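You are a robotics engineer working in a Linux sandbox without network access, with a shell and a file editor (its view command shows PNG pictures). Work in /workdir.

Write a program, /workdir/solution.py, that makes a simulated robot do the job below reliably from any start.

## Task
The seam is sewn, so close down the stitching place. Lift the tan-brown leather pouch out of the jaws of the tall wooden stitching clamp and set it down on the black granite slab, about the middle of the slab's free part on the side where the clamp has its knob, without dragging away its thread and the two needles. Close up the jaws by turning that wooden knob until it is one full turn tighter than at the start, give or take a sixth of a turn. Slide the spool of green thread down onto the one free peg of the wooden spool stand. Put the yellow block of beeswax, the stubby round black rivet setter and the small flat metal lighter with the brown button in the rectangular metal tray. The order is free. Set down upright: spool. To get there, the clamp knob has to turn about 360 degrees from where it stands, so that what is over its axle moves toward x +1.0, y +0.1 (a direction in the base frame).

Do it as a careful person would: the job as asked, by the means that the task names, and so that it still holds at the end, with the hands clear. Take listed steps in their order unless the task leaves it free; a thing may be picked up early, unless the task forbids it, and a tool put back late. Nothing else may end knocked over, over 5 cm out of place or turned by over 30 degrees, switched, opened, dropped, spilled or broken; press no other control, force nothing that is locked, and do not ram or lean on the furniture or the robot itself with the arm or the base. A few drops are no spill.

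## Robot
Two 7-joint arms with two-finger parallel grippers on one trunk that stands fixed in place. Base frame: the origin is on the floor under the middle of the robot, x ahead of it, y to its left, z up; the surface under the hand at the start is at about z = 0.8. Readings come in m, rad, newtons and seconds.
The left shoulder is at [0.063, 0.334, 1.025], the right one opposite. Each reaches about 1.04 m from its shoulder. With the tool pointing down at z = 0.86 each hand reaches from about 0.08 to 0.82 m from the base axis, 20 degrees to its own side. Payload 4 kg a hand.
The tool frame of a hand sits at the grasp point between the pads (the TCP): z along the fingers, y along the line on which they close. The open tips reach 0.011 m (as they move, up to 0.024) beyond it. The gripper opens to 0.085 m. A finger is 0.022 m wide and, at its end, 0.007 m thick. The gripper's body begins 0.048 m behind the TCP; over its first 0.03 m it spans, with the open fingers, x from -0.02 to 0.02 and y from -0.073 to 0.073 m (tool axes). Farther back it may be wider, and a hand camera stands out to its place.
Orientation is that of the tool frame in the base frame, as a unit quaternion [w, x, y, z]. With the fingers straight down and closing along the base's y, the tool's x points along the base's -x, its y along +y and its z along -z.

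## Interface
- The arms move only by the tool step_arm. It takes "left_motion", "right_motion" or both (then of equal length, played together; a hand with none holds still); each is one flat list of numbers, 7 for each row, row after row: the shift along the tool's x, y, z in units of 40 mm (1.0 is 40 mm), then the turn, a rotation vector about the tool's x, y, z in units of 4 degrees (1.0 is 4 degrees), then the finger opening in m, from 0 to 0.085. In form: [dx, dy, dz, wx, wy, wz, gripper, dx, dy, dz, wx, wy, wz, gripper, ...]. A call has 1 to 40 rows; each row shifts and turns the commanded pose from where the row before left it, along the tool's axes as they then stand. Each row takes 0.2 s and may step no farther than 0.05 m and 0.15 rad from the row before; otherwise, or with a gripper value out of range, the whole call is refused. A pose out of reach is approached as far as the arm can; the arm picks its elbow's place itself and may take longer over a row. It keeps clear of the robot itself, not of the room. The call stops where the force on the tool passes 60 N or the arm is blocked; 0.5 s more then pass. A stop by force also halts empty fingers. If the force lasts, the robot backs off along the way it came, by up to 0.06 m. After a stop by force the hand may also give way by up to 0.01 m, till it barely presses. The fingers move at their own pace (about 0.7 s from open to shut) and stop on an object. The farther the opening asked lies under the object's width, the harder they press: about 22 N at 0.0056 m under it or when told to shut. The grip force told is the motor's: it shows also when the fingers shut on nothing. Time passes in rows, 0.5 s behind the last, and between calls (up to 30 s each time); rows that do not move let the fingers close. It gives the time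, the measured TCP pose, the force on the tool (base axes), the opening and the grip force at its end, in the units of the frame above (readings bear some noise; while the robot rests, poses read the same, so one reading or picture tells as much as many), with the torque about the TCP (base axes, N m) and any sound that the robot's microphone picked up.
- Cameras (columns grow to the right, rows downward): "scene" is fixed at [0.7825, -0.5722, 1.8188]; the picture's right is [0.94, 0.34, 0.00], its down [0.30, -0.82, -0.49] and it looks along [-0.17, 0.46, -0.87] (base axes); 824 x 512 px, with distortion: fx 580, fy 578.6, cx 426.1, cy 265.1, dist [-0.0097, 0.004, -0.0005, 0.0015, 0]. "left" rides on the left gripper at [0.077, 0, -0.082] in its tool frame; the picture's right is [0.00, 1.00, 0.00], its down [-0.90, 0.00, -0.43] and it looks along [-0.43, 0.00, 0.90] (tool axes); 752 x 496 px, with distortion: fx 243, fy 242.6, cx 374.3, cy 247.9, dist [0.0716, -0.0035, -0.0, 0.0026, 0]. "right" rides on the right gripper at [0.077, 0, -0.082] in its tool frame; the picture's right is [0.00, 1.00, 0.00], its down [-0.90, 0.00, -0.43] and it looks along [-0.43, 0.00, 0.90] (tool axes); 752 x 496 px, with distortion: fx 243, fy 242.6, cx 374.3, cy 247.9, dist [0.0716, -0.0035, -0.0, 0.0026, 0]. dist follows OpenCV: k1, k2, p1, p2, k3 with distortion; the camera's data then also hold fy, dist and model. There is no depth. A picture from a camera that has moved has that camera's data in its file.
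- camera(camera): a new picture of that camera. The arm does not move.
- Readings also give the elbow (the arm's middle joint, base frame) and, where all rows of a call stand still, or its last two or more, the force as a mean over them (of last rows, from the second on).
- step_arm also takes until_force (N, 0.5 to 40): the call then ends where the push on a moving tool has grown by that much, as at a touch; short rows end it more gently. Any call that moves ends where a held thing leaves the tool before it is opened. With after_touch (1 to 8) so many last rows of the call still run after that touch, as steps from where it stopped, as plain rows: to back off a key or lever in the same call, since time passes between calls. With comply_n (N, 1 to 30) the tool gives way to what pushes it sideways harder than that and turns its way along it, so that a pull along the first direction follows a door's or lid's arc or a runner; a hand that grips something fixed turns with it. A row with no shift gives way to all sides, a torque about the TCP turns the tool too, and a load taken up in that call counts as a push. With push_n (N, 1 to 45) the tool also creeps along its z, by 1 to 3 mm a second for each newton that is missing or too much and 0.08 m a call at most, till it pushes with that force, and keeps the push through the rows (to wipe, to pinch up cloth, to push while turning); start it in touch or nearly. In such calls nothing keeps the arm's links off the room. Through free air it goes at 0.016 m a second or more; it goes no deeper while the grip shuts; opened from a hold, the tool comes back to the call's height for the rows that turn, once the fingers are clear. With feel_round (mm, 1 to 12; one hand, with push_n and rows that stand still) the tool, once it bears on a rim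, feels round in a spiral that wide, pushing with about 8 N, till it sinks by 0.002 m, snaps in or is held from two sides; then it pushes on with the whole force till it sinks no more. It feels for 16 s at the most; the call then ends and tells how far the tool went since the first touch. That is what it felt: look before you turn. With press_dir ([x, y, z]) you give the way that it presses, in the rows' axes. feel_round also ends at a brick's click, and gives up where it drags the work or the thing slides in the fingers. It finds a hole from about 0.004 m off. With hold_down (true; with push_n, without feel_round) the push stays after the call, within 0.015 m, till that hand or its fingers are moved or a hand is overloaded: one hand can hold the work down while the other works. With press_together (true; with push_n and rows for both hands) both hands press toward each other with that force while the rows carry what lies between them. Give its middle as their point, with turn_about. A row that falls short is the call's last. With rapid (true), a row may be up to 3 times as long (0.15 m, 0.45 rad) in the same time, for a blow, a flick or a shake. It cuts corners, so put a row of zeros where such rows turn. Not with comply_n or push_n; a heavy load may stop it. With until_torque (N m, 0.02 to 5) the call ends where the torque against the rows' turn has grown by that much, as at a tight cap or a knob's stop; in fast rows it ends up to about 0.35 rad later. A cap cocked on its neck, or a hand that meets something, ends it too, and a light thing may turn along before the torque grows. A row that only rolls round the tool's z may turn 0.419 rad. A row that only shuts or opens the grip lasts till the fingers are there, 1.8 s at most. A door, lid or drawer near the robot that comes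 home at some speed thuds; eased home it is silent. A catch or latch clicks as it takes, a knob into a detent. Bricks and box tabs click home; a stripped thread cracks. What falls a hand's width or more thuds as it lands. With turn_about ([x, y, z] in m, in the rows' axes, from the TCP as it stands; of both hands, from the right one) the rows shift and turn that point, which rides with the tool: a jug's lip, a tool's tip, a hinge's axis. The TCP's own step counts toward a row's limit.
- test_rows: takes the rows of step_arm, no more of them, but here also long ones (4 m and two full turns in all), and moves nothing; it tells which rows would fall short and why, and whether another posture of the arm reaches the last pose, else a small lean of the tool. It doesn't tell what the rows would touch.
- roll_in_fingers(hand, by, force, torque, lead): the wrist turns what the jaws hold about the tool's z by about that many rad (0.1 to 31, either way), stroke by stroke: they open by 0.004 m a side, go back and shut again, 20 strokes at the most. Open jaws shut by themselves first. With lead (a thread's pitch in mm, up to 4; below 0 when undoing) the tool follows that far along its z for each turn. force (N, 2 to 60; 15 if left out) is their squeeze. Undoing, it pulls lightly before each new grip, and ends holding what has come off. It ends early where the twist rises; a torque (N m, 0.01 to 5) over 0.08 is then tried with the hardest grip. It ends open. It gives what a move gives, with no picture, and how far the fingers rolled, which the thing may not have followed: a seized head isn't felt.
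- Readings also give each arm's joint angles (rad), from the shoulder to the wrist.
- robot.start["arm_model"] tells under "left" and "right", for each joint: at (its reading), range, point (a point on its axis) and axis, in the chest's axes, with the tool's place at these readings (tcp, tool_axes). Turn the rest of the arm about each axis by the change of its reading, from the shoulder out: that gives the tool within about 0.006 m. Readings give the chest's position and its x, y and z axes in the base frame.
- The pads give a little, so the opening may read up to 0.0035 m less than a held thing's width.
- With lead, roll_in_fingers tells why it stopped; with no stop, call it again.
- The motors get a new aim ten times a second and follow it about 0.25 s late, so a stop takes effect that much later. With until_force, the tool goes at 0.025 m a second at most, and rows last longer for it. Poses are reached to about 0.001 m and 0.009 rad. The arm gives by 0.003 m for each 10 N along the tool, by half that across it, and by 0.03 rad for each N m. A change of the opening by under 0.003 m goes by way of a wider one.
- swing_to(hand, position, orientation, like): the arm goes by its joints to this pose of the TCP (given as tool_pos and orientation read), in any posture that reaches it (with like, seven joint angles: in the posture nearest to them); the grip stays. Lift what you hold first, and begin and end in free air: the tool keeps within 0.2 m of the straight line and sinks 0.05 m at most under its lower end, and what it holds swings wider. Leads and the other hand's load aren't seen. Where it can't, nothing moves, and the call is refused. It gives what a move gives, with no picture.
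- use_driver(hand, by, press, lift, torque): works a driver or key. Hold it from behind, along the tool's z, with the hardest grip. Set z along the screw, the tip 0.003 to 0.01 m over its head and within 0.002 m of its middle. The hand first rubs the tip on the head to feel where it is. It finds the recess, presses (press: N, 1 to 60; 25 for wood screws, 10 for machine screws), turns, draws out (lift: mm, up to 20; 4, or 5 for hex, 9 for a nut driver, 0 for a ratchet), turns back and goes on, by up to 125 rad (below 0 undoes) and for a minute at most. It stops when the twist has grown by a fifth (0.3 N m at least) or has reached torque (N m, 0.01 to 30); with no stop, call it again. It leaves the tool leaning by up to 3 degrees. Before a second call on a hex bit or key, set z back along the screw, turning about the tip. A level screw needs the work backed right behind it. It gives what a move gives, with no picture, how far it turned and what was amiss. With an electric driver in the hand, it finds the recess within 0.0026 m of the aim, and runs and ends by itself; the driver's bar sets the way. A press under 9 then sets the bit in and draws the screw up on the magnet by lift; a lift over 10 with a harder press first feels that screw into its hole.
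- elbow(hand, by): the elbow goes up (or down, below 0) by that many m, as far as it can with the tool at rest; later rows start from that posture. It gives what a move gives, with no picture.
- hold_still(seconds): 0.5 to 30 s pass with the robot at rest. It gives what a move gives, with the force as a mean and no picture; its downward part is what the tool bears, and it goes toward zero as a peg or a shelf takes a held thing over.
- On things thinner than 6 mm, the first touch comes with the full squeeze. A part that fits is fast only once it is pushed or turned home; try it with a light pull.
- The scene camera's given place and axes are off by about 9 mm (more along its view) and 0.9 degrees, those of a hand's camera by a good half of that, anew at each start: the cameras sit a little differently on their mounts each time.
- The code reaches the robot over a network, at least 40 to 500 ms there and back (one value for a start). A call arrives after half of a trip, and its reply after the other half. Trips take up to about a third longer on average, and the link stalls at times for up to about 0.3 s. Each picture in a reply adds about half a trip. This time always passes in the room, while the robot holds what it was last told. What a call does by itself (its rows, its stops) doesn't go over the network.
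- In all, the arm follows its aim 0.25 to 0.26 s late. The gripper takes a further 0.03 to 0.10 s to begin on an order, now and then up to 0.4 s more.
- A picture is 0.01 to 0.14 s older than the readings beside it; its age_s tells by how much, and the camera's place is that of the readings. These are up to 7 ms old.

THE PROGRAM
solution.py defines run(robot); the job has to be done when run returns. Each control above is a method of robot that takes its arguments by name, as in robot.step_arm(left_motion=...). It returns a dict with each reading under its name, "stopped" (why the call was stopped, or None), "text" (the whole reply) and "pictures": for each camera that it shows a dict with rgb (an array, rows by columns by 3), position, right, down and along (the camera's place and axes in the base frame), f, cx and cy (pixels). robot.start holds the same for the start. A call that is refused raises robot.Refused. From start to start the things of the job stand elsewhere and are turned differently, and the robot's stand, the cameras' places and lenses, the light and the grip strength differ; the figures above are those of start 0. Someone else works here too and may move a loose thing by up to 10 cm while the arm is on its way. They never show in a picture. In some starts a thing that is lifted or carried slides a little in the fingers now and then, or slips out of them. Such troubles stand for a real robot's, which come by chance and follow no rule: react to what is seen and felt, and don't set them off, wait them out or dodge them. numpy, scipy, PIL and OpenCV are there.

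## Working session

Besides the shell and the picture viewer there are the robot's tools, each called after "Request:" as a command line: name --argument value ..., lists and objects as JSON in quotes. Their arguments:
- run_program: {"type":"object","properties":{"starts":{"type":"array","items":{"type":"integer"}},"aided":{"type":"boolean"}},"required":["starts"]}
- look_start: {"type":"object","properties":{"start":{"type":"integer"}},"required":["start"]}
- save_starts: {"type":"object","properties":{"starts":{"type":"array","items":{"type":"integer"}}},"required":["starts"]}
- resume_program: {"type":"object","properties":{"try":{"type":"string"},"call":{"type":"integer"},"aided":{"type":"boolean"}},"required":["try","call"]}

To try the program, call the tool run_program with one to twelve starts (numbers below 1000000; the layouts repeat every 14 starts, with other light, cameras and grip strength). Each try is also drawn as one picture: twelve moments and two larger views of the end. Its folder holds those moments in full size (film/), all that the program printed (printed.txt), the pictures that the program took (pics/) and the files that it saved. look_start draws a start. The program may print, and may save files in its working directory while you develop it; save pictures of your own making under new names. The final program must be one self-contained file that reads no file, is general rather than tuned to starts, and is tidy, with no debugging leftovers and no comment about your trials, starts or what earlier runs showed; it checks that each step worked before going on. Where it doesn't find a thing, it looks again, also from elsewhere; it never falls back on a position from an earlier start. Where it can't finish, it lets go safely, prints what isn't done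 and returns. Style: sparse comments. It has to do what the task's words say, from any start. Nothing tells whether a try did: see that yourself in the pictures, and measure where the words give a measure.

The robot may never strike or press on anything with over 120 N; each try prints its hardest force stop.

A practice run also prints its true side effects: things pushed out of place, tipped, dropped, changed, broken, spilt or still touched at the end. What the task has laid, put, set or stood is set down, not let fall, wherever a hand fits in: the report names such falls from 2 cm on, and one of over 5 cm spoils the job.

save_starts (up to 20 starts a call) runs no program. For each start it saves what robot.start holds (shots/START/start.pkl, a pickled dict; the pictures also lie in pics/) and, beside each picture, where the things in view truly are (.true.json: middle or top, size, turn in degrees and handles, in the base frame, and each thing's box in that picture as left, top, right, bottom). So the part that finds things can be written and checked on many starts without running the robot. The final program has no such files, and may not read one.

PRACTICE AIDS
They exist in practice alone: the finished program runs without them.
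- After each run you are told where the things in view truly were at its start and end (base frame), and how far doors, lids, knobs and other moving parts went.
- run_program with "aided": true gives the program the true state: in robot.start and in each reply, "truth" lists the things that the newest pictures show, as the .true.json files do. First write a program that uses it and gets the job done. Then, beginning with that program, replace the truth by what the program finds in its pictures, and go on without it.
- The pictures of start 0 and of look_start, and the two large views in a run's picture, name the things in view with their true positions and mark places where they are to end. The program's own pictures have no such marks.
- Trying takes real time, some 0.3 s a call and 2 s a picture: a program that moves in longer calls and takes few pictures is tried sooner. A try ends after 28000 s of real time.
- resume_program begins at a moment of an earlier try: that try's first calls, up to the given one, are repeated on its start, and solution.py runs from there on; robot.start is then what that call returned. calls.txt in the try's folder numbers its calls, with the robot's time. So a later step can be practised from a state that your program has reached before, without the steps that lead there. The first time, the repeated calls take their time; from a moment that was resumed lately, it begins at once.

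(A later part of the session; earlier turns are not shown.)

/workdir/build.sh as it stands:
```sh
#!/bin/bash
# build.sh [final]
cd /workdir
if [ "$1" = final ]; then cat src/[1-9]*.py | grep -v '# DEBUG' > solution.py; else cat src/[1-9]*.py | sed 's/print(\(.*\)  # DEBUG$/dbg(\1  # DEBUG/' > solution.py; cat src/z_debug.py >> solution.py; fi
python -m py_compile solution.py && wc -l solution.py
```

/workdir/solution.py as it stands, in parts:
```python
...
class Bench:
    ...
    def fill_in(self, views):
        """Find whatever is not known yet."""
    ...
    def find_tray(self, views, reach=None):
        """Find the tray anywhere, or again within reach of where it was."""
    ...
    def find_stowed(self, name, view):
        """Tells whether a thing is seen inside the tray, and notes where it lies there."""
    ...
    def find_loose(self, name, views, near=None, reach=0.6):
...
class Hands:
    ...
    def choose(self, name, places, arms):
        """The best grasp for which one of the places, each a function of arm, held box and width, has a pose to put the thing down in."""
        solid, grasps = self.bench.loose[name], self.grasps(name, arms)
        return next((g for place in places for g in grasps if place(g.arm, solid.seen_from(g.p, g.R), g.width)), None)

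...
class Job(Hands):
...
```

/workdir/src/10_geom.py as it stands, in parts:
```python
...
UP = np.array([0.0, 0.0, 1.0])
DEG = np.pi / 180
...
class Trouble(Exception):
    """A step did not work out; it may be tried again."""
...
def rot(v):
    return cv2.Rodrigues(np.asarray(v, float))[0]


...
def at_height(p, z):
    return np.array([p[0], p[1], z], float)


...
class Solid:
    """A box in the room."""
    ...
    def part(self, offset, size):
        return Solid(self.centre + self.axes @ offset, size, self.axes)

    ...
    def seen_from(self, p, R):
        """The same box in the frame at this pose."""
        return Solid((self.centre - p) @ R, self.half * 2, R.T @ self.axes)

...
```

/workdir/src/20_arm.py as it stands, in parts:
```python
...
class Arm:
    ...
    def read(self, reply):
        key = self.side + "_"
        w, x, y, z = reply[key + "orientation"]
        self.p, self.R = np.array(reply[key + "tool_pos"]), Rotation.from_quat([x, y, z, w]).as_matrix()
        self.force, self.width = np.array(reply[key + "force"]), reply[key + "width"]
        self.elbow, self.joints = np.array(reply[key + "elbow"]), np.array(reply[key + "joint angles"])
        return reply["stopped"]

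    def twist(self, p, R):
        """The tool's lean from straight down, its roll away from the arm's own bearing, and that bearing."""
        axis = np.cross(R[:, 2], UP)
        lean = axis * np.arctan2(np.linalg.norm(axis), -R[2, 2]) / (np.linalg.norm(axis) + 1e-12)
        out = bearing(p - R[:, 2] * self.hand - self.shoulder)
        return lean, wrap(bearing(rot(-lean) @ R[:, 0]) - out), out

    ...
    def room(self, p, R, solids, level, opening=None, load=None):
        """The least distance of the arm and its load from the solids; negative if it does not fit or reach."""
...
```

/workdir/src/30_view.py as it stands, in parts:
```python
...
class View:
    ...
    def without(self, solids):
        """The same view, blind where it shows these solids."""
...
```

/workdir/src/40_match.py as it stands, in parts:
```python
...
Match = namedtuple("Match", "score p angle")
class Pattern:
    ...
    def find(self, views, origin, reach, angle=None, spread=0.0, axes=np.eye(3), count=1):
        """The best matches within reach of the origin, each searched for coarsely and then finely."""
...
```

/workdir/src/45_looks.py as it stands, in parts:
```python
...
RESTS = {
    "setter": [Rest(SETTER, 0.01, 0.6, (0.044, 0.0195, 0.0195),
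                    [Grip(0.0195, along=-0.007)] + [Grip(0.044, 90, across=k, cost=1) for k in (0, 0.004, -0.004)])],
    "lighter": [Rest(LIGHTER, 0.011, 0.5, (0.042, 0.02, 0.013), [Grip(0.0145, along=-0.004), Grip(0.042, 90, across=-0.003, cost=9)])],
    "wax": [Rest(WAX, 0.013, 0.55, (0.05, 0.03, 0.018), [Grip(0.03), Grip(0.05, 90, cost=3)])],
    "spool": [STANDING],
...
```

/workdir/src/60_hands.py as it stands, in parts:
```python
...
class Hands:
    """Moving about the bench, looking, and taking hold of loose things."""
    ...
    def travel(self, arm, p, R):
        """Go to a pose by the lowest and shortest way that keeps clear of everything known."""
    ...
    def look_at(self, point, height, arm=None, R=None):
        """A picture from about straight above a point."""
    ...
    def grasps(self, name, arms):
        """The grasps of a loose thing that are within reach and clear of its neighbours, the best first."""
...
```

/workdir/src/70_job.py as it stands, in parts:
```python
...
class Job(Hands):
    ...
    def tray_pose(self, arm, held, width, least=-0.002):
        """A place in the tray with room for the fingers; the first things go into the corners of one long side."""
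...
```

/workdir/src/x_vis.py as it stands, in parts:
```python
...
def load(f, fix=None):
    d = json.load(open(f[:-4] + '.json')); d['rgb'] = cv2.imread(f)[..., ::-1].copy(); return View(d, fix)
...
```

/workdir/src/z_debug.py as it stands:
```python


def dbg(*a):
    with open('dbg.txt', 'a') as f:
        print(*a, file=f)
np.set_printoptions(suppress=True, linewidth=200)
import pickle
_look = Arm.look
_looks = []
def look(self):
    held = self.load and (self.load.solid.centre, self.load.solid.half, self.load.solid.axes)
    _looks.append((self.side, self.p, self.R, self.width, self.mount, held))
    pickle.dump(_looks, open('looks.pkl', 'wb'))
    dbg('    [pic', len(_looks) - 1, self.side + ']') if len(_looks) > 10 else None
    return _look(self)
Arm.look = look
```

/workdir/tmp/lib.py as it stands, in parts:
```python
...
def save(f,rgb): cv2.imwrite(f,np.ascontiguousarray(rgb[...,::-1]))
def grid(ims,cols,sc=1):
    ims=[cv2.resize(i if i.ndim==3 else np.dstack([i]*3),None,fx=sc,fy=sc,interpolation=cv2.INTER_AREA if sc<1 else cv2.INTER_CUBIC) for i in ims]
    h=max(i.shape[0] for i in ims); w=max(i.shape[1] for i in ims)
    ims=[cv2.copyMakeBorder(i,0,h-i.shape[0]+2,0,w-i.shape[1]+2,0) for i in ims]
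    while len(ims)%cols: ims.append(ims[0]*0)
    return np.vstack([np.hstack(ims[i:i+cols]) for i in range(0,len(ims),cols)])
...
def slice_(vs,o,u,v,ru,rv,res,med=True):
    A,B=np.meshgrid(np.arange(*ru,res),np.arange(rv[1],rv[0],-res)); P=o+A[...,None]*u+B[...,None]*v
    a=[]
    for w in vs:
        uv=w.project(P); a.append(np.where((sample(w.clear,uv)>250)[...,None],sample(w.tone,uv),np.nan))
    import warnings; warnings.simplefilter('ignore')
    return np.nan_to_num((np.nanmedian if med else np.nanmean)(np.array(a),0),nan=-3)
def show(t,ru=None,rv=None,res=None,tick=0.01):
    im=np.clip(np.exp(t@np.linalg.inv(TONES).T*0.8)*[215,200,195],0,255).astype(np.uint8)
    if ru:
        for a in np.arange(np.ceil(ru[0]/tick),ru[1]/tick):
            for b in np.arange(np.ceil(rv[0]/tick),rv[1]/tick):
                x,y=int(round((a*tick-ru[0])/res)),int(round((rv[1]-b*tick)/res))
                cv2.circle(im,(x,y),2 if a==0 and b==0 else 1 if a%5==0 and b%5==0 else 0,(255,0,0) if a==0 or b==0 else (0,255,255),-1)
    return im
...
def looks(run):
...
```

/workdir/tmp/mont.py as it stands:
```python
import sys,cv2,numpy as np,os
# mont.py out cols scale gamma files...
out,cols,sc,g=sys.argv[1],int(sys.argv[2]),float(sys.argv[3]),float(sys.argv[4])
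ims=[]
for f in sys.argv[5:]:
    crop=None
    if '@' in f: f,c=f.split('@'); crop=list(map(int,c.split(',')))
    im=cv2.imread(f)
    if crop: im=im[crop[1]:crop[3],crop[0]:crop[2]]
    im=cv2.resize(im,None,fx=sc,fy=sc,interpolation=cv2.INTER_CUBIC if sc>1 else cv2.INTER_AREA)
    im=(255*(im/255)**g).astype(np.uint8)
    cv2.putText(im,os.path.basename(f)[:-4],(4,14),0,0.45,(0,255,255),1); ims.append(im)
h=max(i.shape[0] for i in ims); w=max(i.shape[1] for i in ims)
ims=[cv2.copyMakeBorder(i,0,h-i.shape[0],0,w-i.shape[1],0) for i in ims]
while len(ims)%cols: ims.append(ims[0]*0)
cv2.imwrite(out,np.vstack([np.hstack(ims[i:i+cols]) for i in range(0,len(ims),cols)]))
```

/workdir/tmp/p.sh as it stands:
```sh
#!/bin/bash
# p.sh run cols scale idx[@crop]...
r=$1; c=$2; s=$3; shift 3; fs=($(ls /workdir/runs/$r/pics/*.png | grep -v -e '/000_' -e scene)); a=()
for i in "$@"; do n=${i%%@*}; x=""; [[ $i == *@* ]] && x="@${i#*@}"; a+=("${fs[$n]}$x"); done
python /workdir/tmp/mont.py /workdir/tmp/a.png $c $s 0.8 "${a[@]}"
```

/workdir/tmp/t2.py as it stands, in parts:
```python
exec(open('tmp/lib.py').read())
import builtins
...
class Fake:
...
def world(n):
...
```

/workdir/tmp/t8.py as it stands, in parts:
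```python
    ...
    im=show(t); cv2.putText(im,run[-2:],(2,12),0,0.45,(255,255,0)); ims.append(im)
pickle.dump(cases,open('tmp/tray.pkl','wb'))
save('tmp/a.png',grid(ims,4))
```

View /workdir/tmp/a.png

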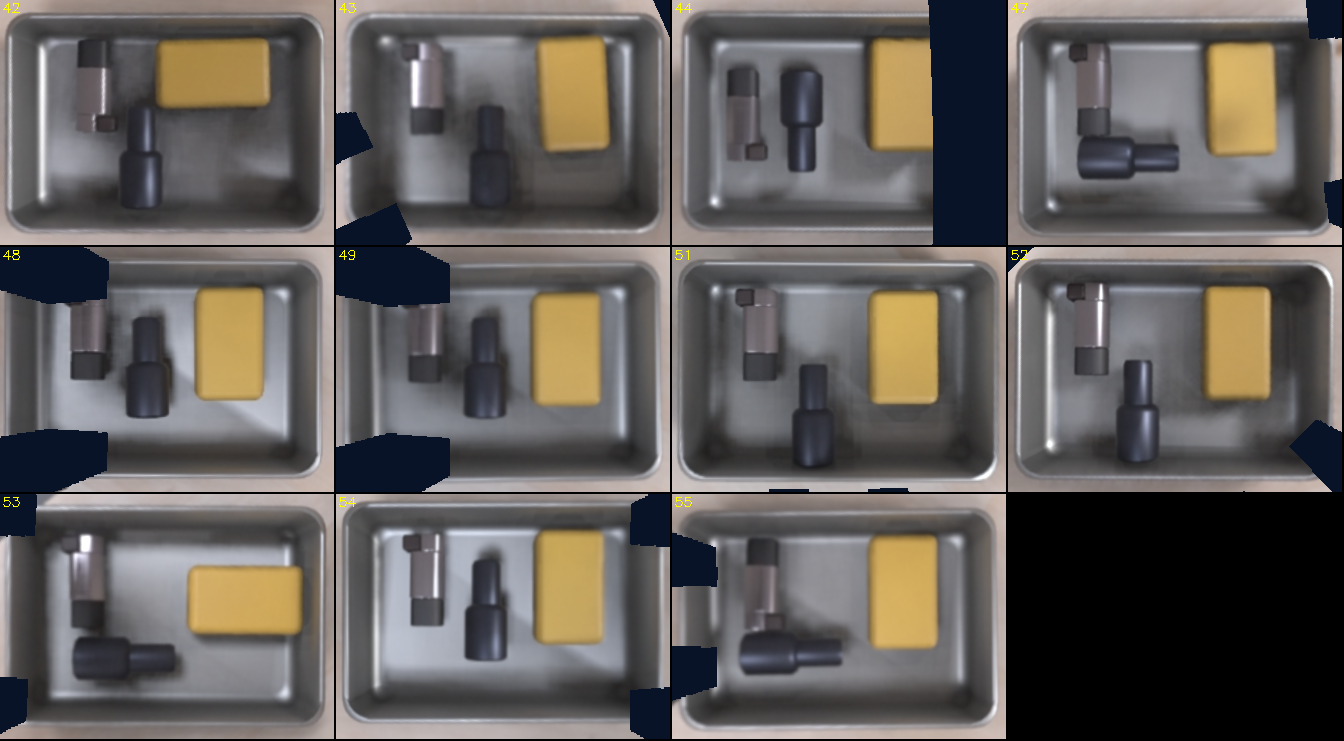

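```bash
cd /workdir && cat > tmp/t9.py <<'E'
exec(open('tmp/lib.py').read())
cases=pickle.load(open('tmp/tray.pkl','rb'))
def walls(t,w):
    return [t.part((s*(0.065+0.02-w),0,0.0),(0.04,0.17,0.026)) for s in(1,-1)]+[t.part((0,s*(0.045+0.02-w),0.0),(0.21,0.04,0.026)) for s in(1,-1)]
for name in('setter','lighter','wax'):
  rest=RESTS[name][0]
  for outline,w,grain in [(rest.pattern.outline,0.004,None),(1,None,None),(1,0.004,None),(1,0.004,0.0015)][:1 if name=='wax' else 4]:
    P=copy.copy(rest.pattern); P.outline=outline
    if grain: P.grain=grain
    r=[]
    for run,v,c,y in cases:
        t=Solid(c,(0.13,0.09,0.03),rot(UP*y))
        m=P.find([v.without(walls(t,w)) if w else v],at_height(c,0.804+rest.plane),0.055,count=4)
        m=[k for k in m if (abs(((k.p-c)@t.axes)[:2])<t.half[:2]-0.009).all()]+[Match(0,c,0)]*2
        r.append((m[0].score,m[1].score))
    r=np.array(r); print(name,outline,w,grain,r[:,0].round(2),'rival',r[:,1].max().round(2))
E
python tmp/t9.py
cat > tmp/t10.py <<'E'
__name__='x'
exec(open('tmp/t2.py').read())
print=real
job=world(3); b=job.bench
L=looks('011_start45'); v=L[-1]; print(v.tool[0], b.loose['setter'].centre)
E
python tmp/t10.py; sed -n '/## put the lighter/,$p' runs/011_start45/dbg.txt | head -14; tail -4 runs/011_start45/calls.txt
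```

```text
setter 0.4 0.004 None [0.37 0.59 0.75 0.66 0.66 0.6  0.51 0.5  0.64 0.71 0.62] rival 0.52
setter 1 None None [0.73 0.78 0.82 0.81 0.82 0.77 0.76 0.75 0.78 0.82 0.76] rival 0.61
setter 1 0.004 None [0.64 0.7  0.82 0.81 0.82 0.77 0.6  0.63 0.79 0.82 0.76] rival 0.61
setter 1 0.004 0.0015 [0.68 0.68 0.82 0.84 0.82 0.79 0.63 0.66 0.79 0.84 0.76] rival 0.58
lighter 0.7 0.004 None [0.55 0.56 0.71 0.64 0.56 0.48 0.63 0.59 0.54 0.73 0.59] rival 0.44
lighter 1 None None [0.64 0.64 0.76 0.76 0.61 0.55 0.73 0.72 0.65 0.82 0.71] rival 0.49
lighter 1 0.004 None [0.62 0.64 0.76 0.76 0.61 0.55 0.72 0.66 0.64 0.79 0.71] rival 0.48
lighter 1 0.004 0.0015 [0.63 0.65 0.76 0.76 0.61 0.55 0.74 0.66 0.66 0.77 0.72] rival 0.49
wax 0 0.004 None [0.66 0.72 0.59 0.68 0.76 0.76 0.71 0.65 0.72 0.75 0.78] rival 0.4
[ 0.2384 -0.1422  0.893 ] [ 0.7557 -0.2131  0.8097]
## put the lighter in the tray
    [pic 31 left]
  find lighter [(0.76, [0.4781, -0.0271], -100), (0.45, [0.4837, 0.0005], 78)]
  take lighter left [ 0.4751 -0.0266  0.825 ] [ 0. -0.  0.] 31 0.053000000000000005
    [pic 32 left]
  again 0.67 [ 0.0044 -0.0007  0.    ] 1
  grip False [-0.0003 -0.0004  0.0005] 0.0413 [-0.8 -0.5  0.8]
    [pic 33 left]
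  tray 0.74 [-0.0031 -0.0021  0.    ]
  spot [-0.044  0.002 -0.004] 0.0037 0 tray [ 0.2899 -0.2007  0.8153] -48.3
  down True [ 0.0003  0.     -0.0001] 0.0413 [-0.2 -0.2  1. ]
    [pic 34 left]
  tray 0.71 [ 0.0005 -0.      0.    ]
  in tray lighter 0.67 [-0.042  0.003]
183 420.9 s step_arm
184 421.2 s camera
185 428.6 s step_arm
186 431.1 s swing_to
```

```bash
cd /workdir && cat > tmp/t10.py <<'E'
__name__='x'
exec(open('tmp/t2.py').read())
print=real
job=world(3); b=job.bench
for n in('spool','wax','lighter'): b.loose.pop(n)
for a in job.arms:
    a.aim=a.home; a.p,a.R=a.home; a.path=lambda *a,**k:None
def trv(arm,p,R):
    print('look pose',arm.side,p,[np.round(np.array(x)/DEG) for x in arm.twist(p,R)],job.room(arm,p,R))
    way=arm.way([(at_height(arm.p,1.18),arm.R),(p,R)])
    print(np.round([job.room(arm,*w) for w in way],3))
    Hands.travel(job,arm,p,R); raise Trouble('ok')
job.travel=trv
for dy in (0,0.001,-0.001):
  b.loose['setter'].centre[1]+=dy
  for g in job.grasps('setter',job.arms)[:12]:
    try: job.look_at(b.loose['setter'].centre,0.17,g.arm,g.R)
    except Trouble as e: print(e)
  break
E
python tmp/t10.py 2>&1 | cut -c1-200 | head -70
```

```text
look pose right [ 0.7589 -0.2712  0.8834] [array([12.,  1., -0.]), np.float64(93.0), np.float64(-0.0)] 0.06903212608643433
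[0.365 0.351 0.339 0.327 0.316 0.306 0.292 0.275 0.259 0.244 0.228 0.208 0.186 0.164 0.144 0.125 0.106 0.086 0.069]
ok
look pose right [ 0.7579 -0.2537  0.8748] [array([22.,  1., -0.]), np.float64(96.0), np.float64(-3.0)] 0.055848909680538336
[0.365 0.352 0.34  0.328 0.317 0.306 0.291 0.274 0.258 0.243 0.227 0.211 0.193 0.171 0.15  0.129 0.108 0.089 0.07  0.056]
ok
look pose right [ 0.7589 -0.2712  0.8834] [array([12.,  1., -0.]), np.float64(93.0), np.float64(-0.0)] 0.06903212608643433
[0.365 0.351 0.339 0.327 0.316 0.306 0.292 0.275 0.259 0.244 0.228 0.208 0.186 0.164 0.144 0.125 0.106 0.086 0.069]
ok
look pose right [ 0.7569 -0.2349  0.8693] [array([32.,  2., -0.]), np.float64(98.0), np.float64(-5.0)] 0.041358257167385656
[0.365 0.351 0.339 0.327 0.316 0.302 0.285 0.268 0.251 0.235 0.219 0.203 0.187 0.164 0.138 0.115 0.096 0.076 0.057 0.041]
ok
look pose right [ 0.7579 -0.2537  0.8748] [array([22.,  1., -0.]), np.float64(96.0), np.float64(-3.0)] 0.055848909680538336
[0.365 0.352 0.34  0.328 0.317 0.306 0.291 0.274 0.258 0.243 0.227 0.211 0.193 0.171 0.15  0.129 0.108 0.089 0.07  0.056]
ok
look pose right [ 0.7589 -0.2712  0.8834] [array([12.,  1., -0.]), np.float64(93.0), np.float64(-0.0)] 0.06903212608643433
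[0.365 0.351 0.339 0.327 0.316 0.306 0.292 0.275 0.259 0.244 0.228 0.208 0.186 0.164 0.144 0.125 0.106 0.086 0.069]
ok
look pose right [ 0.7589 -0.2712  0.8834] [array([12.,  1., -0.]), np.float64(93.0), np.float64(-0.0)] 0.06903212608643433
[0.365 0.351 0.339 0.327 0.316 0.306 0.292 0.275 0.259 0.244 0.228 0.208 0.186 0.164 0.144 0.125 0.106 0.086 0.069]
ok
look pose right [ 0.7569 -0.2349  0.8693] [array([32.,  2., -0.]), np.float64(98.0), np.float64(-5.0)] 0.041358257167385656
[0.365 0.351 0.339 0.327 0.316 0.302 0.285 0.268 0.251 0.235 0.219 0.203 0.187 0.164 0.138 0.115 0.096 0.076 0.057 0.041]
ok
look pose right [ 0.7589 -0.2712  0.8834] [array([12.,  1., -0.]), np.float64(93.0), np.float64(-0.0)] 0.06903212608643433
[0.365 0.351 0.339 0.327 0.316 0.306 0.292 0.275 0.259 0.244 0.228 0.208 0.186 0.164 0.144 0.125 0.106 0.086 0.069]
ok
look pose right [ 0.7589 -0.2712  0.8834] [array([12.,  1., -0.]), np.float64(93.0), np.float64(-0.0)] 0.06903212608643433
[0.365 0.351 0.339 0.327 0.316 0.306 0.292 0.275 0.259 0.244 0.228 0.208 0.186 0.164 0.144 0.125 0.106 0.086 0.069]
ok
look pose right [ 0.7569 -0.2349  0.8693] [array([32.,  2., -0.]), np.float64(98.0), np.float64(-5.0)] 0.041358257167385656
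[0.365 0.351 0.339 0.327 0.316 0.302 0.285 0.268 0.251 0.235 0.219 0.203 0.187 0.164 0.138 0.115 0.096 0.076 0.057 0.041]
ok
look pose right [ 0.7579 -0.2537  0.8748] [array([22.,  1., -0.]), np.float64(96.0), np.float64(-3.0)] 0.055848909680538336
[0.365 0.352 0.34  0.328 0.317 0.306 0.291 0.274 0.258 0.243 0.227 0.211 0.193 0.171 0.15  0.129 0.108 0.089 0.07  0.056]
ok
```

```bash
cd /workdir && cat > tmp/t10.py <<'E'
__name__='x'
exec(open('tmp/t2.py').read())
job=Job(Fake(3)); b=job.bench; L=looks('011_start45'); b.level=0.8003; b.fill_in(L[:10]); b.find_loose('setter',L[:10]); b.find_tray([L[-1]],0.1)
b.find_stowed('wax',L[-1]); b.find_stowed('lighter',L[-1]); b.free_peg=None
print=real
print(b.stowed.keys())
for a in job.arms:
    a.aim=a.home; a.p,a.R=a.home; a.path=lambda *a,**k:None
def trv(arm,p,R):
    print('look pose',arm.side,p,[np.round(np.array(x)/DEG) for x in arm.twist(p,R)],job.room(arm,p,R))
    way=arm.way([(at_height(arm.p,1.18),arm.R),(p,R)])
    print(np.round([job.room(arm,*w) for w in way],3))
    Hands.travel(job,arm,p,R); raise Trouble('ok')
job.travel=trv
g=job.choose('setter',[functools.partial(job.tray_pose, least=0.002), job.tray_pose,job.spare_pose],job.arms)
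print(g)
try: job.look_at(b.loose['setter'].centre,0.17,g.arm,g.R)
except Trouble as e: print(e)
E
python tmp/t10.py 2>&1 | cut -c1-200 | head -70; tail -22 runs/011_start45/calls.txt | tr '\n' ';'; grep -n "def travel" -A28 runs/011_start45/solution.py | head -5
```

```text
dict_keys(['wax', 'lighter'])
Grasp(arm=<x.Arm object at 0x7fa1c836ca50>, p=array([ 0.7553, -0.2207,  0.8267]), R=array([[-0.0606,  0.9981, -0.0129],
       [ 0.9763,  0.062 ,  0.2075],
       [ 0.2079,  0.    , -0.9781]]), opening=0.06, width=0.044)
look pose right [ 0.7585 -0.2713  0.8838] [array([12.,  1., -0.]), np.float64(94.0), np.float64(-0.0)] 0.06903212608643432
[0.365 0.351 0.339 0.328 0.316 0.306 0.291 0.275 0.259 0.243 0.228 0.208 0.186 0.164 0.144 0.125 0.106 0.086 0.069]
ok
165 382.3 s camera;166 389.2 s step_arm;167 389.4 s camera;168 392.6 s step_arm;169 394.6 s step_arm;170 394.8 s camera;171 397.8 s step_arm;172 399.7 s step_arm;173 401.3 s step_arm;174 405.1 s step_arm;175 405.4 s camera;176 407.8 s step_arm;177 409.4 s step_arm;178 410.8 s step_arm;179 412.2 s step_arm;180 416.2 s step_arm;181 417.4 s step_arm;182 419.3 s step_arm;183 420.9 s step_arm;184 421.2 s camera;185 428.6 s step_arm;186 431.1 s swing_to;736:    def travel(self, arm, p, R):
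737-        """Go to a pose by the lowest and shortest way that keeps clear of everything known."""
738-        other = self.arms[arm is self.arms[0]]
739-        if np.linalg.norm(other.p - other.home[0]) > 0.03 and p is not arm.home[0]:
740-            self.park(other)
```

```bash
cd /workdir && head -6 runs/011_start45/dbg.txt | cut -c1-150; grep -h -m1 'find setter' runs/01[01]*/dbg.txt | cut -c1-100; python - <<'E'
exec(open('/workdir/tmp/lib.py').read())
L=looks('011_start45')
ims=[show(slice_([v],np.array([0.755,-0.213,0.81]),np.array([1.,0,0]),np.array([0,1.,0]),(-0.06,0.06),(-0.05,0.05),0.0005)) for v in L[:10]]
save('/workdir/tmp/a.png',grid(ims,5))
E
```

```text
  tray 0.88 [-0.2587 -0.2999  0.    ]
  find setter [(0.67, [0.7549, -0.2132], 4), (0.54, [0.2019, -0.4302], 90)]
  find lighter [(0.62, [0.4773, -0.0262], -102), (0.38, [0.484, 0.001], 75)]
  find wax [(0.85, [0.4194, 0.2204], 87), (0.32, [0.4198, 0.2425], 90)]
  find spool [(0.77, [0.437, 0.1138], 0), (0.22, [1.1237, 0.6087], 0)]
level 0.8002676845674197 knob [ 0.6594 -0.0464  0.8803] 3.3 peg [ 0.3509 -0.049   0.8143] tray [ 0.2913 -0.1999  0.8153]
  find setter [(0.67, [0.8546, -0.2131], 3), (0.51, [0.204, -0.4312], 89)]
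  find setter [(0.65, [0.8047, -0.0638], 4), (0.5, [0.2062, -0.4311], 87)]
  find setter [(0.7, [0.7057, -0.1622], 4), (0.38, [-0.0399, -0.3343], 185)]
  find setter [(0.74, [0.7054, 0.1367], 4), (0.45, [0.3834, 0.2898], 19)]
  find setter [(0.76, [0.7551, 0.0869], 4), (0.48, [0.4634, -0.1387], 20)]
  find setter [(0.76, [0.7052, 0.0368], 4), (0.57, [0.6171, -0.0393], -52)]
  find setter [(0.76, [0.7555, -0.0126], 4), (0.51, [0.2802, -0.0696], -75)]
  find setter [(0.74, [0.7049, 0.1368], 4), (0.46, [0.5271, 0.1307], -14)]
  find setter [(0.67, [0.854, -0.2131], 4), (0.52, [0.2048, -0.4316], 88)]
  find setter [(0.71, [0.8066, -0.0621], 3), (0.52, [0.2064, -0.4299], 89)]
  find setter [(0.71, [0.7064, -0.1614], 5), (0.43, [-0.0494, 0.3637], 169)]
  find setter [(0.67, [0.7549, -0.2132], 4), (0.54, [0.2019, -0.4302], 90)]
  find setter [(0.75, [0.7062, 0.0377], 4), (0.43, [0.3349, -0.1006], 68)]
  find setter [(0.78, [0.757, 0.0876], 5), (0.55, [0.4642, -0.1386], 22)]
  find setter [(0.74, [0.7555, 0.0874], 5), (0.55, [0.4554, 0.1696], -130)]
  find setter [(0.77, [0.7558, -0.012], 5), (0.51, [0.2811, -0.0692], -75)]
  find setter [(0.71, [0.756, 0.0372], 4), (0.54, [0.3711, 0.0519], -57)]
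  find setter [(0.75, [0.7055, 0.1377], 4), (0.47, [0.5274, 0.1306], -13)]
  find setter [(0.72, [0.7057, -0.1639], 4), (0.47, [0.5206, -0.104], -108)]
  find setter [(0.77, [0.7561, -0.013], 5), (0.55, [0.4852, -0.0584], -75)]
```

View /workdir/tmp/a.png

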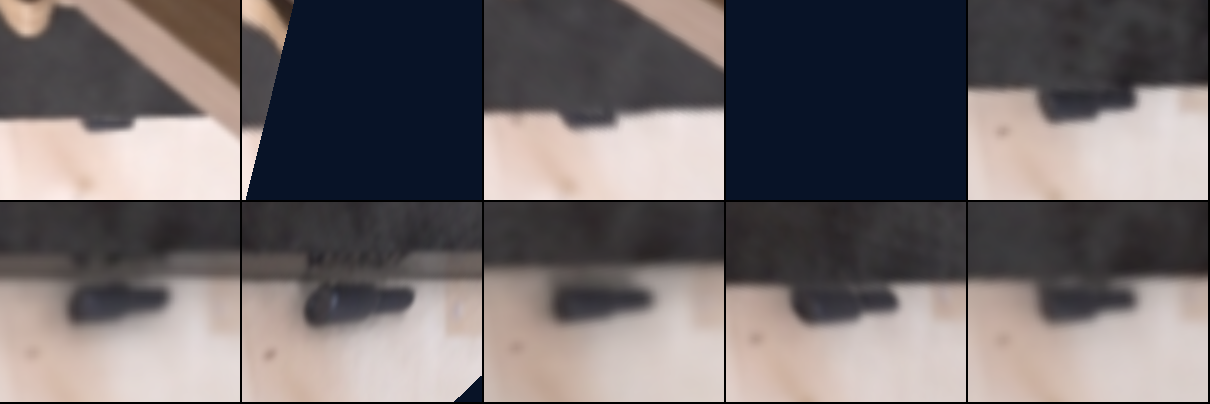

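```bash
cd /workdir && cat > solution.py <<'E'
def run(robot):
    for k,v in robot.start.items():
        if k.startswith(('left','right')): print(k,v)
E
sed -n '/## put the wax/,/## put the lighter/p' runs/011_start45/dbg.txt | cut -c1-140; sed -n '135,165p' runs/011_start45/calls.txt | tr '\n' ';'
```

```text
## put the wax in the tray
    [pic 27 left]
  find wax [(0.91, [0.4191, 0.2203], 86), (0.3, [0.4177, 0.1991], 87)]
  take wax left [0.4191 0.2203 0.8238] [ 0. -0.  0.] 14 0.066
    [pic 28 left]
  again 0.62 [ 0.0042 -0.0005  0.    ] 1
  grip False [-0.0007  0.0005  0.0013] 0.0499 [-0.7 -0.7 -0.1]
    [pic 29 left]
  tray 0.97 [0.0009 0.0003 0.    ]
  spot [ 0.018  0.022 -0.002] 0.004 -90 tray [ 0.2922 -0.1996  0.8153] -48.4
  down True [ 0.0013 -0.0004  0.0002] 0.0499 [-1.3 -0.4  0.2]
    [pic 30 left]
  tray 0.92 [0.0008 0.001  0.    ]
  in tray wax 0.76 [0.019 0.021]
## put the lighter in the tray
135 314.1 s camera;136 318.3 s step_arm;137 320.2 s step_arm;138 321.8 s step_arm;139 326.1 s step_arm;140 326.4 s camera;141 328.5 s step_arm;142 333.5 s step_arm;143 334.7 s step_arm;144 337.1 s step_arm;145 337.4 s camera;146 344.1 s step_arm;147 344.4 s camera;148 346.3 s step_arm;149 351.1 s step_arm;150 352.6 s step_arm;151 354.0 s step_arm;152 354.2 s camera;153 357.5 s step_arm;154 359.4 s step_arm;155 361.0 s step_arm;156 367.5 s step_arm;157 367.7 s camera;158 370.1 s step_arm;159 371.7 s step_arm;160 373.1 s step_arm;161 377.0 s step_arm;162 378.2 s step_arm;163 380.2 s step_arm;164 382.0 s step_arm;165 382.3 s camera;
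```

Request:
resume_program --try "011_start45" --call 186

```text
start 45: the program ran to its end; ended at 420 s after 0 calls; force stops 0; side effects: none; picture: runs/012_start45/film.png
truly, at the start (base frame, m): unstitched key pouch middle [0.805, -0.003, 1.06], turned -87.0 degrees; granite slab east end top [0.86, -0.125, 0.83], turned -90.0 degrees; clamp knob middle [0.66, -0.047, 0.88], turned to 0.0 degrees (shut -660.0, open 1800.0); thread spool middle [0.437, 0.114, 0.823], turned -169.0 degrees; sixth spool peg top [0.35, -0.05, 0.814], turned -90.0 degrees; beeswax block middle [0.419, 0.22, 0.809], turned -94.0 degrees; scrap tray top [0.291, -0.201, 0.804], turned -48.0 degrees; rivet setter middle [0.755, -0.213, 0.81], turned -85.0 degrees; scrap tray middle [0.291, -0.201, 0.815], turned -48.0 degrees; mini lighter middle [0.478, -0.027, 0.806], turned 169.0 degrees; thread spool middle [0.35, 0.07, 0.837], turned -30.0 degrees; thread spool middle [0.35, 0.13, 0.837], turned -50.0 degrees; thread spool middle [0.35, 0.01, 0.837], turned -10.0 degrees; thread spool middle [0.35, 0.19, 0.837], turned -70.0 degrees; spool stand middle [0.35, 0.1, 0.831], turned -90.0 degrees; thread spool middle [0.35, 0.25, 0.837], turned -90.0 degrees
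truly, at the end (base frame, m): unstitched key pouch middle [0.855, -0.124, 0.837], turned -10.0 degrees; granite slab east end top [0.86, -0.125, 0.83], turned -90.0 degrees; clamp knob middle [0.66, -0.044, 0.88], turned to -363.1 degrees (shut -660.0, open 1800.0); thread spool middle [0.347, -0.051, 0.837], turned -110.0 degrees; sixth spool peg top [0.35, -0.05, 0.814], turned -90.0 degrees; beeswax block middle [0.419, 0.22, 0.809], turned -94.0 degrees; scrap tray top [0.291, -0.201, 0.804], turned -48.0 degrees; rivet setter middle [0.755, -0.213, 0.81], turned -85.0 degrees; scrap tray middle [0.291, -0.201, 0.815], turned -48.0 degrees; mini lighter middle [0.478, -0.027, 0.806], turned 169.0 degrees; thread spool middle [0.35, 0.25, 0.837], turned -90.0 degrees; sanding block middle [0.555, -0.52, 0.815], turned -85.0 degrees; glue brush middle [0.53, 0.4, 0.805], turned -86.0 degrees; wool dauber middle [0.587, -0.393, 0.807], turned 112.0 degrees; bone folder middle [0.56, 0.561, 0.803], turned -82.0 degrees; wool dauber middle [0.602, -0.344, 0.807], turned 120.0 degrees
truly, parts that move: clamp knob turns from -660 (shut) to 1800 (open) degrees: 0 at the start, -363.1 to 0 on the way, -363.1 at the end; lighter button slides from 0 (shut) to 3 (open) mm: -0 at the start, -0 to -0 on the way, -0 at the end; moving jaw slides from -6 (shut) to 15 (open) mm: 0 at the start, -3 to 0 on the way, -3 at the end
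left_tool_pos [0.3703, 0.4795, 1.18]
left_orientation [0.002, 0.976, 0.216, -0.001]
left_force [0.5, -0.7, 0.2]
left_moment [-0.01, -0.01, 0.0]
left_width 0.0476
left_grasp_force 0.0
left_joint angles [-0.415, 0.082, 0.045, 1.344, -0.009, 1.721, 0.023]
left_elbow [0.0886, 0.3477, 1.443]
right_tool_pos [0.362, -0.473, 1.1836]
right_orientation [-0.002, 0.975, -0.221, -0.007]
right_force [0.0, 0.0, 0.3]
right_moment [-0.02, 0.0, 0.0]
right_width 0.0852
right_grasp_force 0.1
right_joint angles [-0.567, 0.07, -0.134, 1.346, 0.01, 1.74, -0.01]
right_elbow [0.081, -0.3485, 1.4461]
```

```bash
cd /workdir && cat > tmp/t10.py <<'E'
__name__='x'
exec(open('tmp/t2.py').read())
job=Job(Fake(3)); b=job.bench; L=looks('011_start45'); b.level=0.80027; b.fill_in(L[:10]); b.find_loose('setter',L[:10]); b.find_tray([L[-1]],0.1)
b.find_stowed('wax',L[-1]); b.find_stowed('lighter',L[-1]); b.free_peg=None; job.overview=L[:10]
print=real
for a in job.arms:
    a.aim=a.home; a.p,a.R=a.home; a.path=lambda *a,**k:None
a=job.arms[1]; a.p=np.array([0.362,-0.473,1.1836]); a.R=Rotation.from_quat([0.975,-0.221,-0.007,-0.002]).as_matrix(); a.aim=a.p,a.R
def trv(arm,p,R):
    print('look pose',arm.side,p,[np.round(np.array(x)/DEG) for x in arm.twist(p,R)],job.room(arm,p,R),end=' ')
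    Hands.travel(job,arm,p,R); raise Trouble('ok')
job.travel=trv
G=job.grasps('setter',job.arms)
for g in G+[None]:
    if g: print(g.width, job.tray_pose(g.arm,b.loose['setter'].seen_from(g.p,g.R),g.width) is not None, round(job.dbg_room,4),end=' ')
    try: job.look_at(b.loose['setter'].centre,0.17,*((g.arm,g.R) if g else ()))
    except Trouble as e: print(e)
E
python tmp/t10.py 2>&1 | cut -c1-200 | awk '!s[$0]++' | head -40
```

```text
0.044 True 0.0024 look pose right [ 0.7585 -0.2713  0.8838] [array([12.,  1., -0.]), np.float64(94.0), np.float64(-0.0)] 0.06903212608643432 ok
0.044 True 0.0025 look pose right [ 0.7574 -0.2537  0.8751] [array([22.,  1., -0.]), np.float64(96.0), np.float64(-3.0)] 0.05591314339813643 ok
0.044 True 0.0023 look pose right [ 0.7562 -0.235   0.8697] [array([32.,  2., -0.]), np.float64(99.0), np.float64(-5.0)] 0.041412053654348184 ok
0.044 True 0.0021 look pose right [ 0.7585 -0.2713  0.8838] [array([12.,  1., -0.]), np.float64(94.0), np.float64(-0.0)] 0.06903212608643432 ok
0.044 True 0.0024 look pose right [ 0.7562 -0.235   0.8697] [array([32.,  2., -0.]), np.float64(99.0), np.float64(-5.0)] 0.041412053654348184 ok
0.044 True 0.0021 look pose right [ 0.7574 -0.2537  0.8751] [array([22.,  1., -0.]), np.float64(96.0), np.float64(-3.0)] 0.05591314339813643 ok
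0.044 True 0.0021 look pose right [ 0.7562 -0.235   0.8697] [array([32.,  2., -0.]), np.float64(99.0), np.float64(-5.0)] 0.041412053654348184 ok
look pose right [ 0.6942 -0.2238  0.8859] [array([  2., -10.,   0.]), np.float64(0.0), np.float64(10.0)] 0.04288183933517477 ok
```

```bash
cd /workdir && cat >> tmp/t10.py <<'E'
try: job.look_at(b.tray.centre,0.16)
except Trouble as e: print(e)
E
python tmp/t10.py 2>&1 | tail -1 | cut -c1-200; grep -n "setter" runs/011_start45/dbg.txt; cat runs/011_start45/printed.txt; python - <<'E'
import pickle,numpy as np
np.set_printoptions(precision=4,suppress=True)
L=pickle.load(open('/workdir/runs/011_start45/looks.pkl','rb'))
for i,l in list(enumerate(L))[20:]: print(i,l[0],l[1],l[3])
E
sed -n '100,135p' runs/011_start45/calls.txt | tr '\n' ';'
```

```text
look pose right [ 0.3215 -0.2536  0.8811] [array([ 9.,  5., -0.]), np.float64(113.0), np.float64(7.0)] 0.039497295624956484 ok
2:  find setter [(0.67, [0.7549, -0.2132], 4), (0.54, [0.2019, -0.4302], 90)]
89:## put the setter in the tray
91:## put the setter in the tray
93:## put the setter in the tray
put the setter in the tray: no clear way for the right arm
put the setter in the tray: no clear way for the right arm
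put the setter in the tray: no clear way for the right arm
20 right [ 0.6573 -0.1076  0.8853] 0.0851
21 right [ 0.6573 -0.1064  0.8845] 0.0847
22 right [ 0.6566 -0.1056  0.8849] 0.0854
23 left [0.3685 0.1509 0.9123] 0.0852
24 left [0.4363 0.1141 0.8815] 0.0575
25 left [ 0.3503 -0.0484  0.9176] 0.0408
26 left [ 0.3506 -0.0503  0.9189] 0.0506
27 left [0.4397 0.2781 0.884 ] 0.0506
28 left [0.4188 0.2206 0.8537] 0.0667
29 left [ 0.348  -0.148   0.8924] 0.0499
30 left [ 0.3497 -0.1477  0.8928] 0.0564
31 left [ 0.4013 -0.0108  0.8951] 0.0564
32 left [ 0.4748 -0.0269  0.8501] 0.053
33 left [ 0.2394 -0.1438  0.8927] 0.0413
34 left [ 0.2384 -0.1422  0.893 ] 0.0473
100 244.1 s step_arm;101 246.2 s step_arm;102 248.7 s step_arm;103 249.0 s camera;104 250.7 s step_arm;105 252.1 s step_arm;106 254.9 s step_arm;107 256.4 s step_arm;108 258.7 s step_arm;109 260.3 s step_arm;110 262.9 s step_arm;111 263.2 s camera;112 264.8 s step_arm;113 266.2 s step_arm;114 269.0 s step_arm;115 270.3 s step_arm;116 272.7 s step_arm;117 273.9 s step_arm;118 276.5 s step_arm;119 276.8 s camera;120 278.3 s step_arm;121 279.7 s step_arm;122 282.5 s step_arm;123 283.7 s step_arm;124 286.1 s step_arm;125 287.9 s step_arm;126 290.3 s step_arm;127 290.6 s camera;128 292.2 s step_arm;129 298.2 s step_arm;130 305.2 s step_arm;131 305.5 s camera;132 310.4 s step_arm;133 312.4 s step_arm;134 313.8 s step_arm;135 314.1 s camera;
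```

View /workdir/runs/011_start45/film.png

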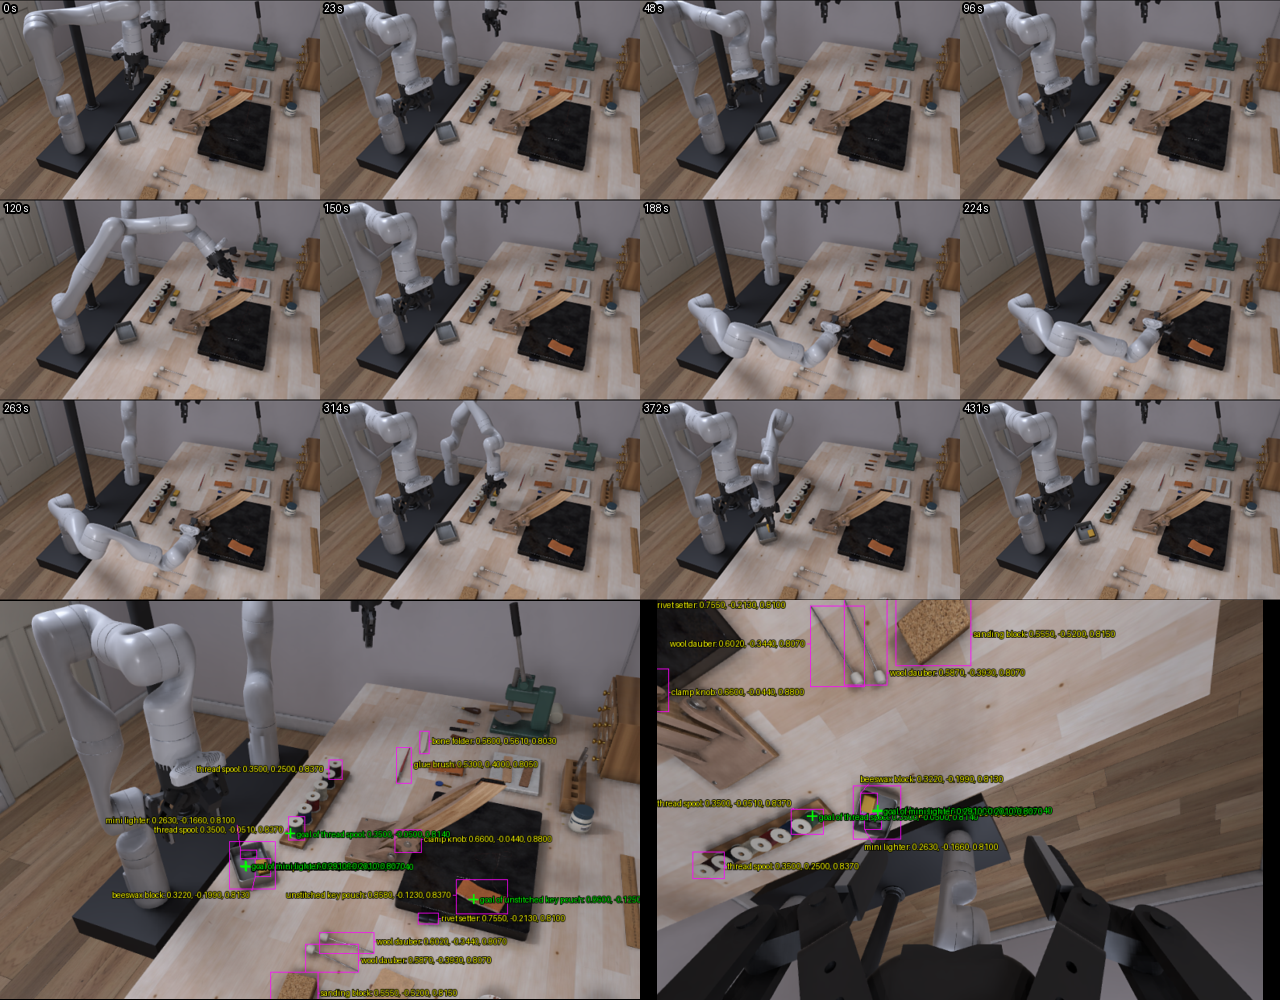

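```bash
cd /workdir && ./build.sh && python - <<'E'
exec(open('/workdir/tmp/lib.py').read())
import re
ims=[];cases=[]
for run in sorted(glob.glob('runs/011*')):
    run=run[5:]; txt=open(f'runs/{run}/dbg.txt').read(); K=np.array(re.search(r'knob \[(.*?)\]',txt)[1].split(),float)
    L=looks(run); g=K+[0.2,-0.078,0]; cases.append((run,L[12],g,K))
    im=show(slice_([L[12]],at_height(g,0.84),np.array([1.,0,0]),np.array([0,1.,0]),(-0.09,0.09),(-0.06,0.06),0.0006),(-0.09,0.09),(-0.06,0.06),0.0006); ims.append(im)
pickle.dump(cases,open('tmp/pouch.pkl','wb'))
save('tmp/b.png',grid(ims,4))
E
tmp/p.sh 011_start45 3 0.6 10 11 12
```

```text
1311 solution.py
```

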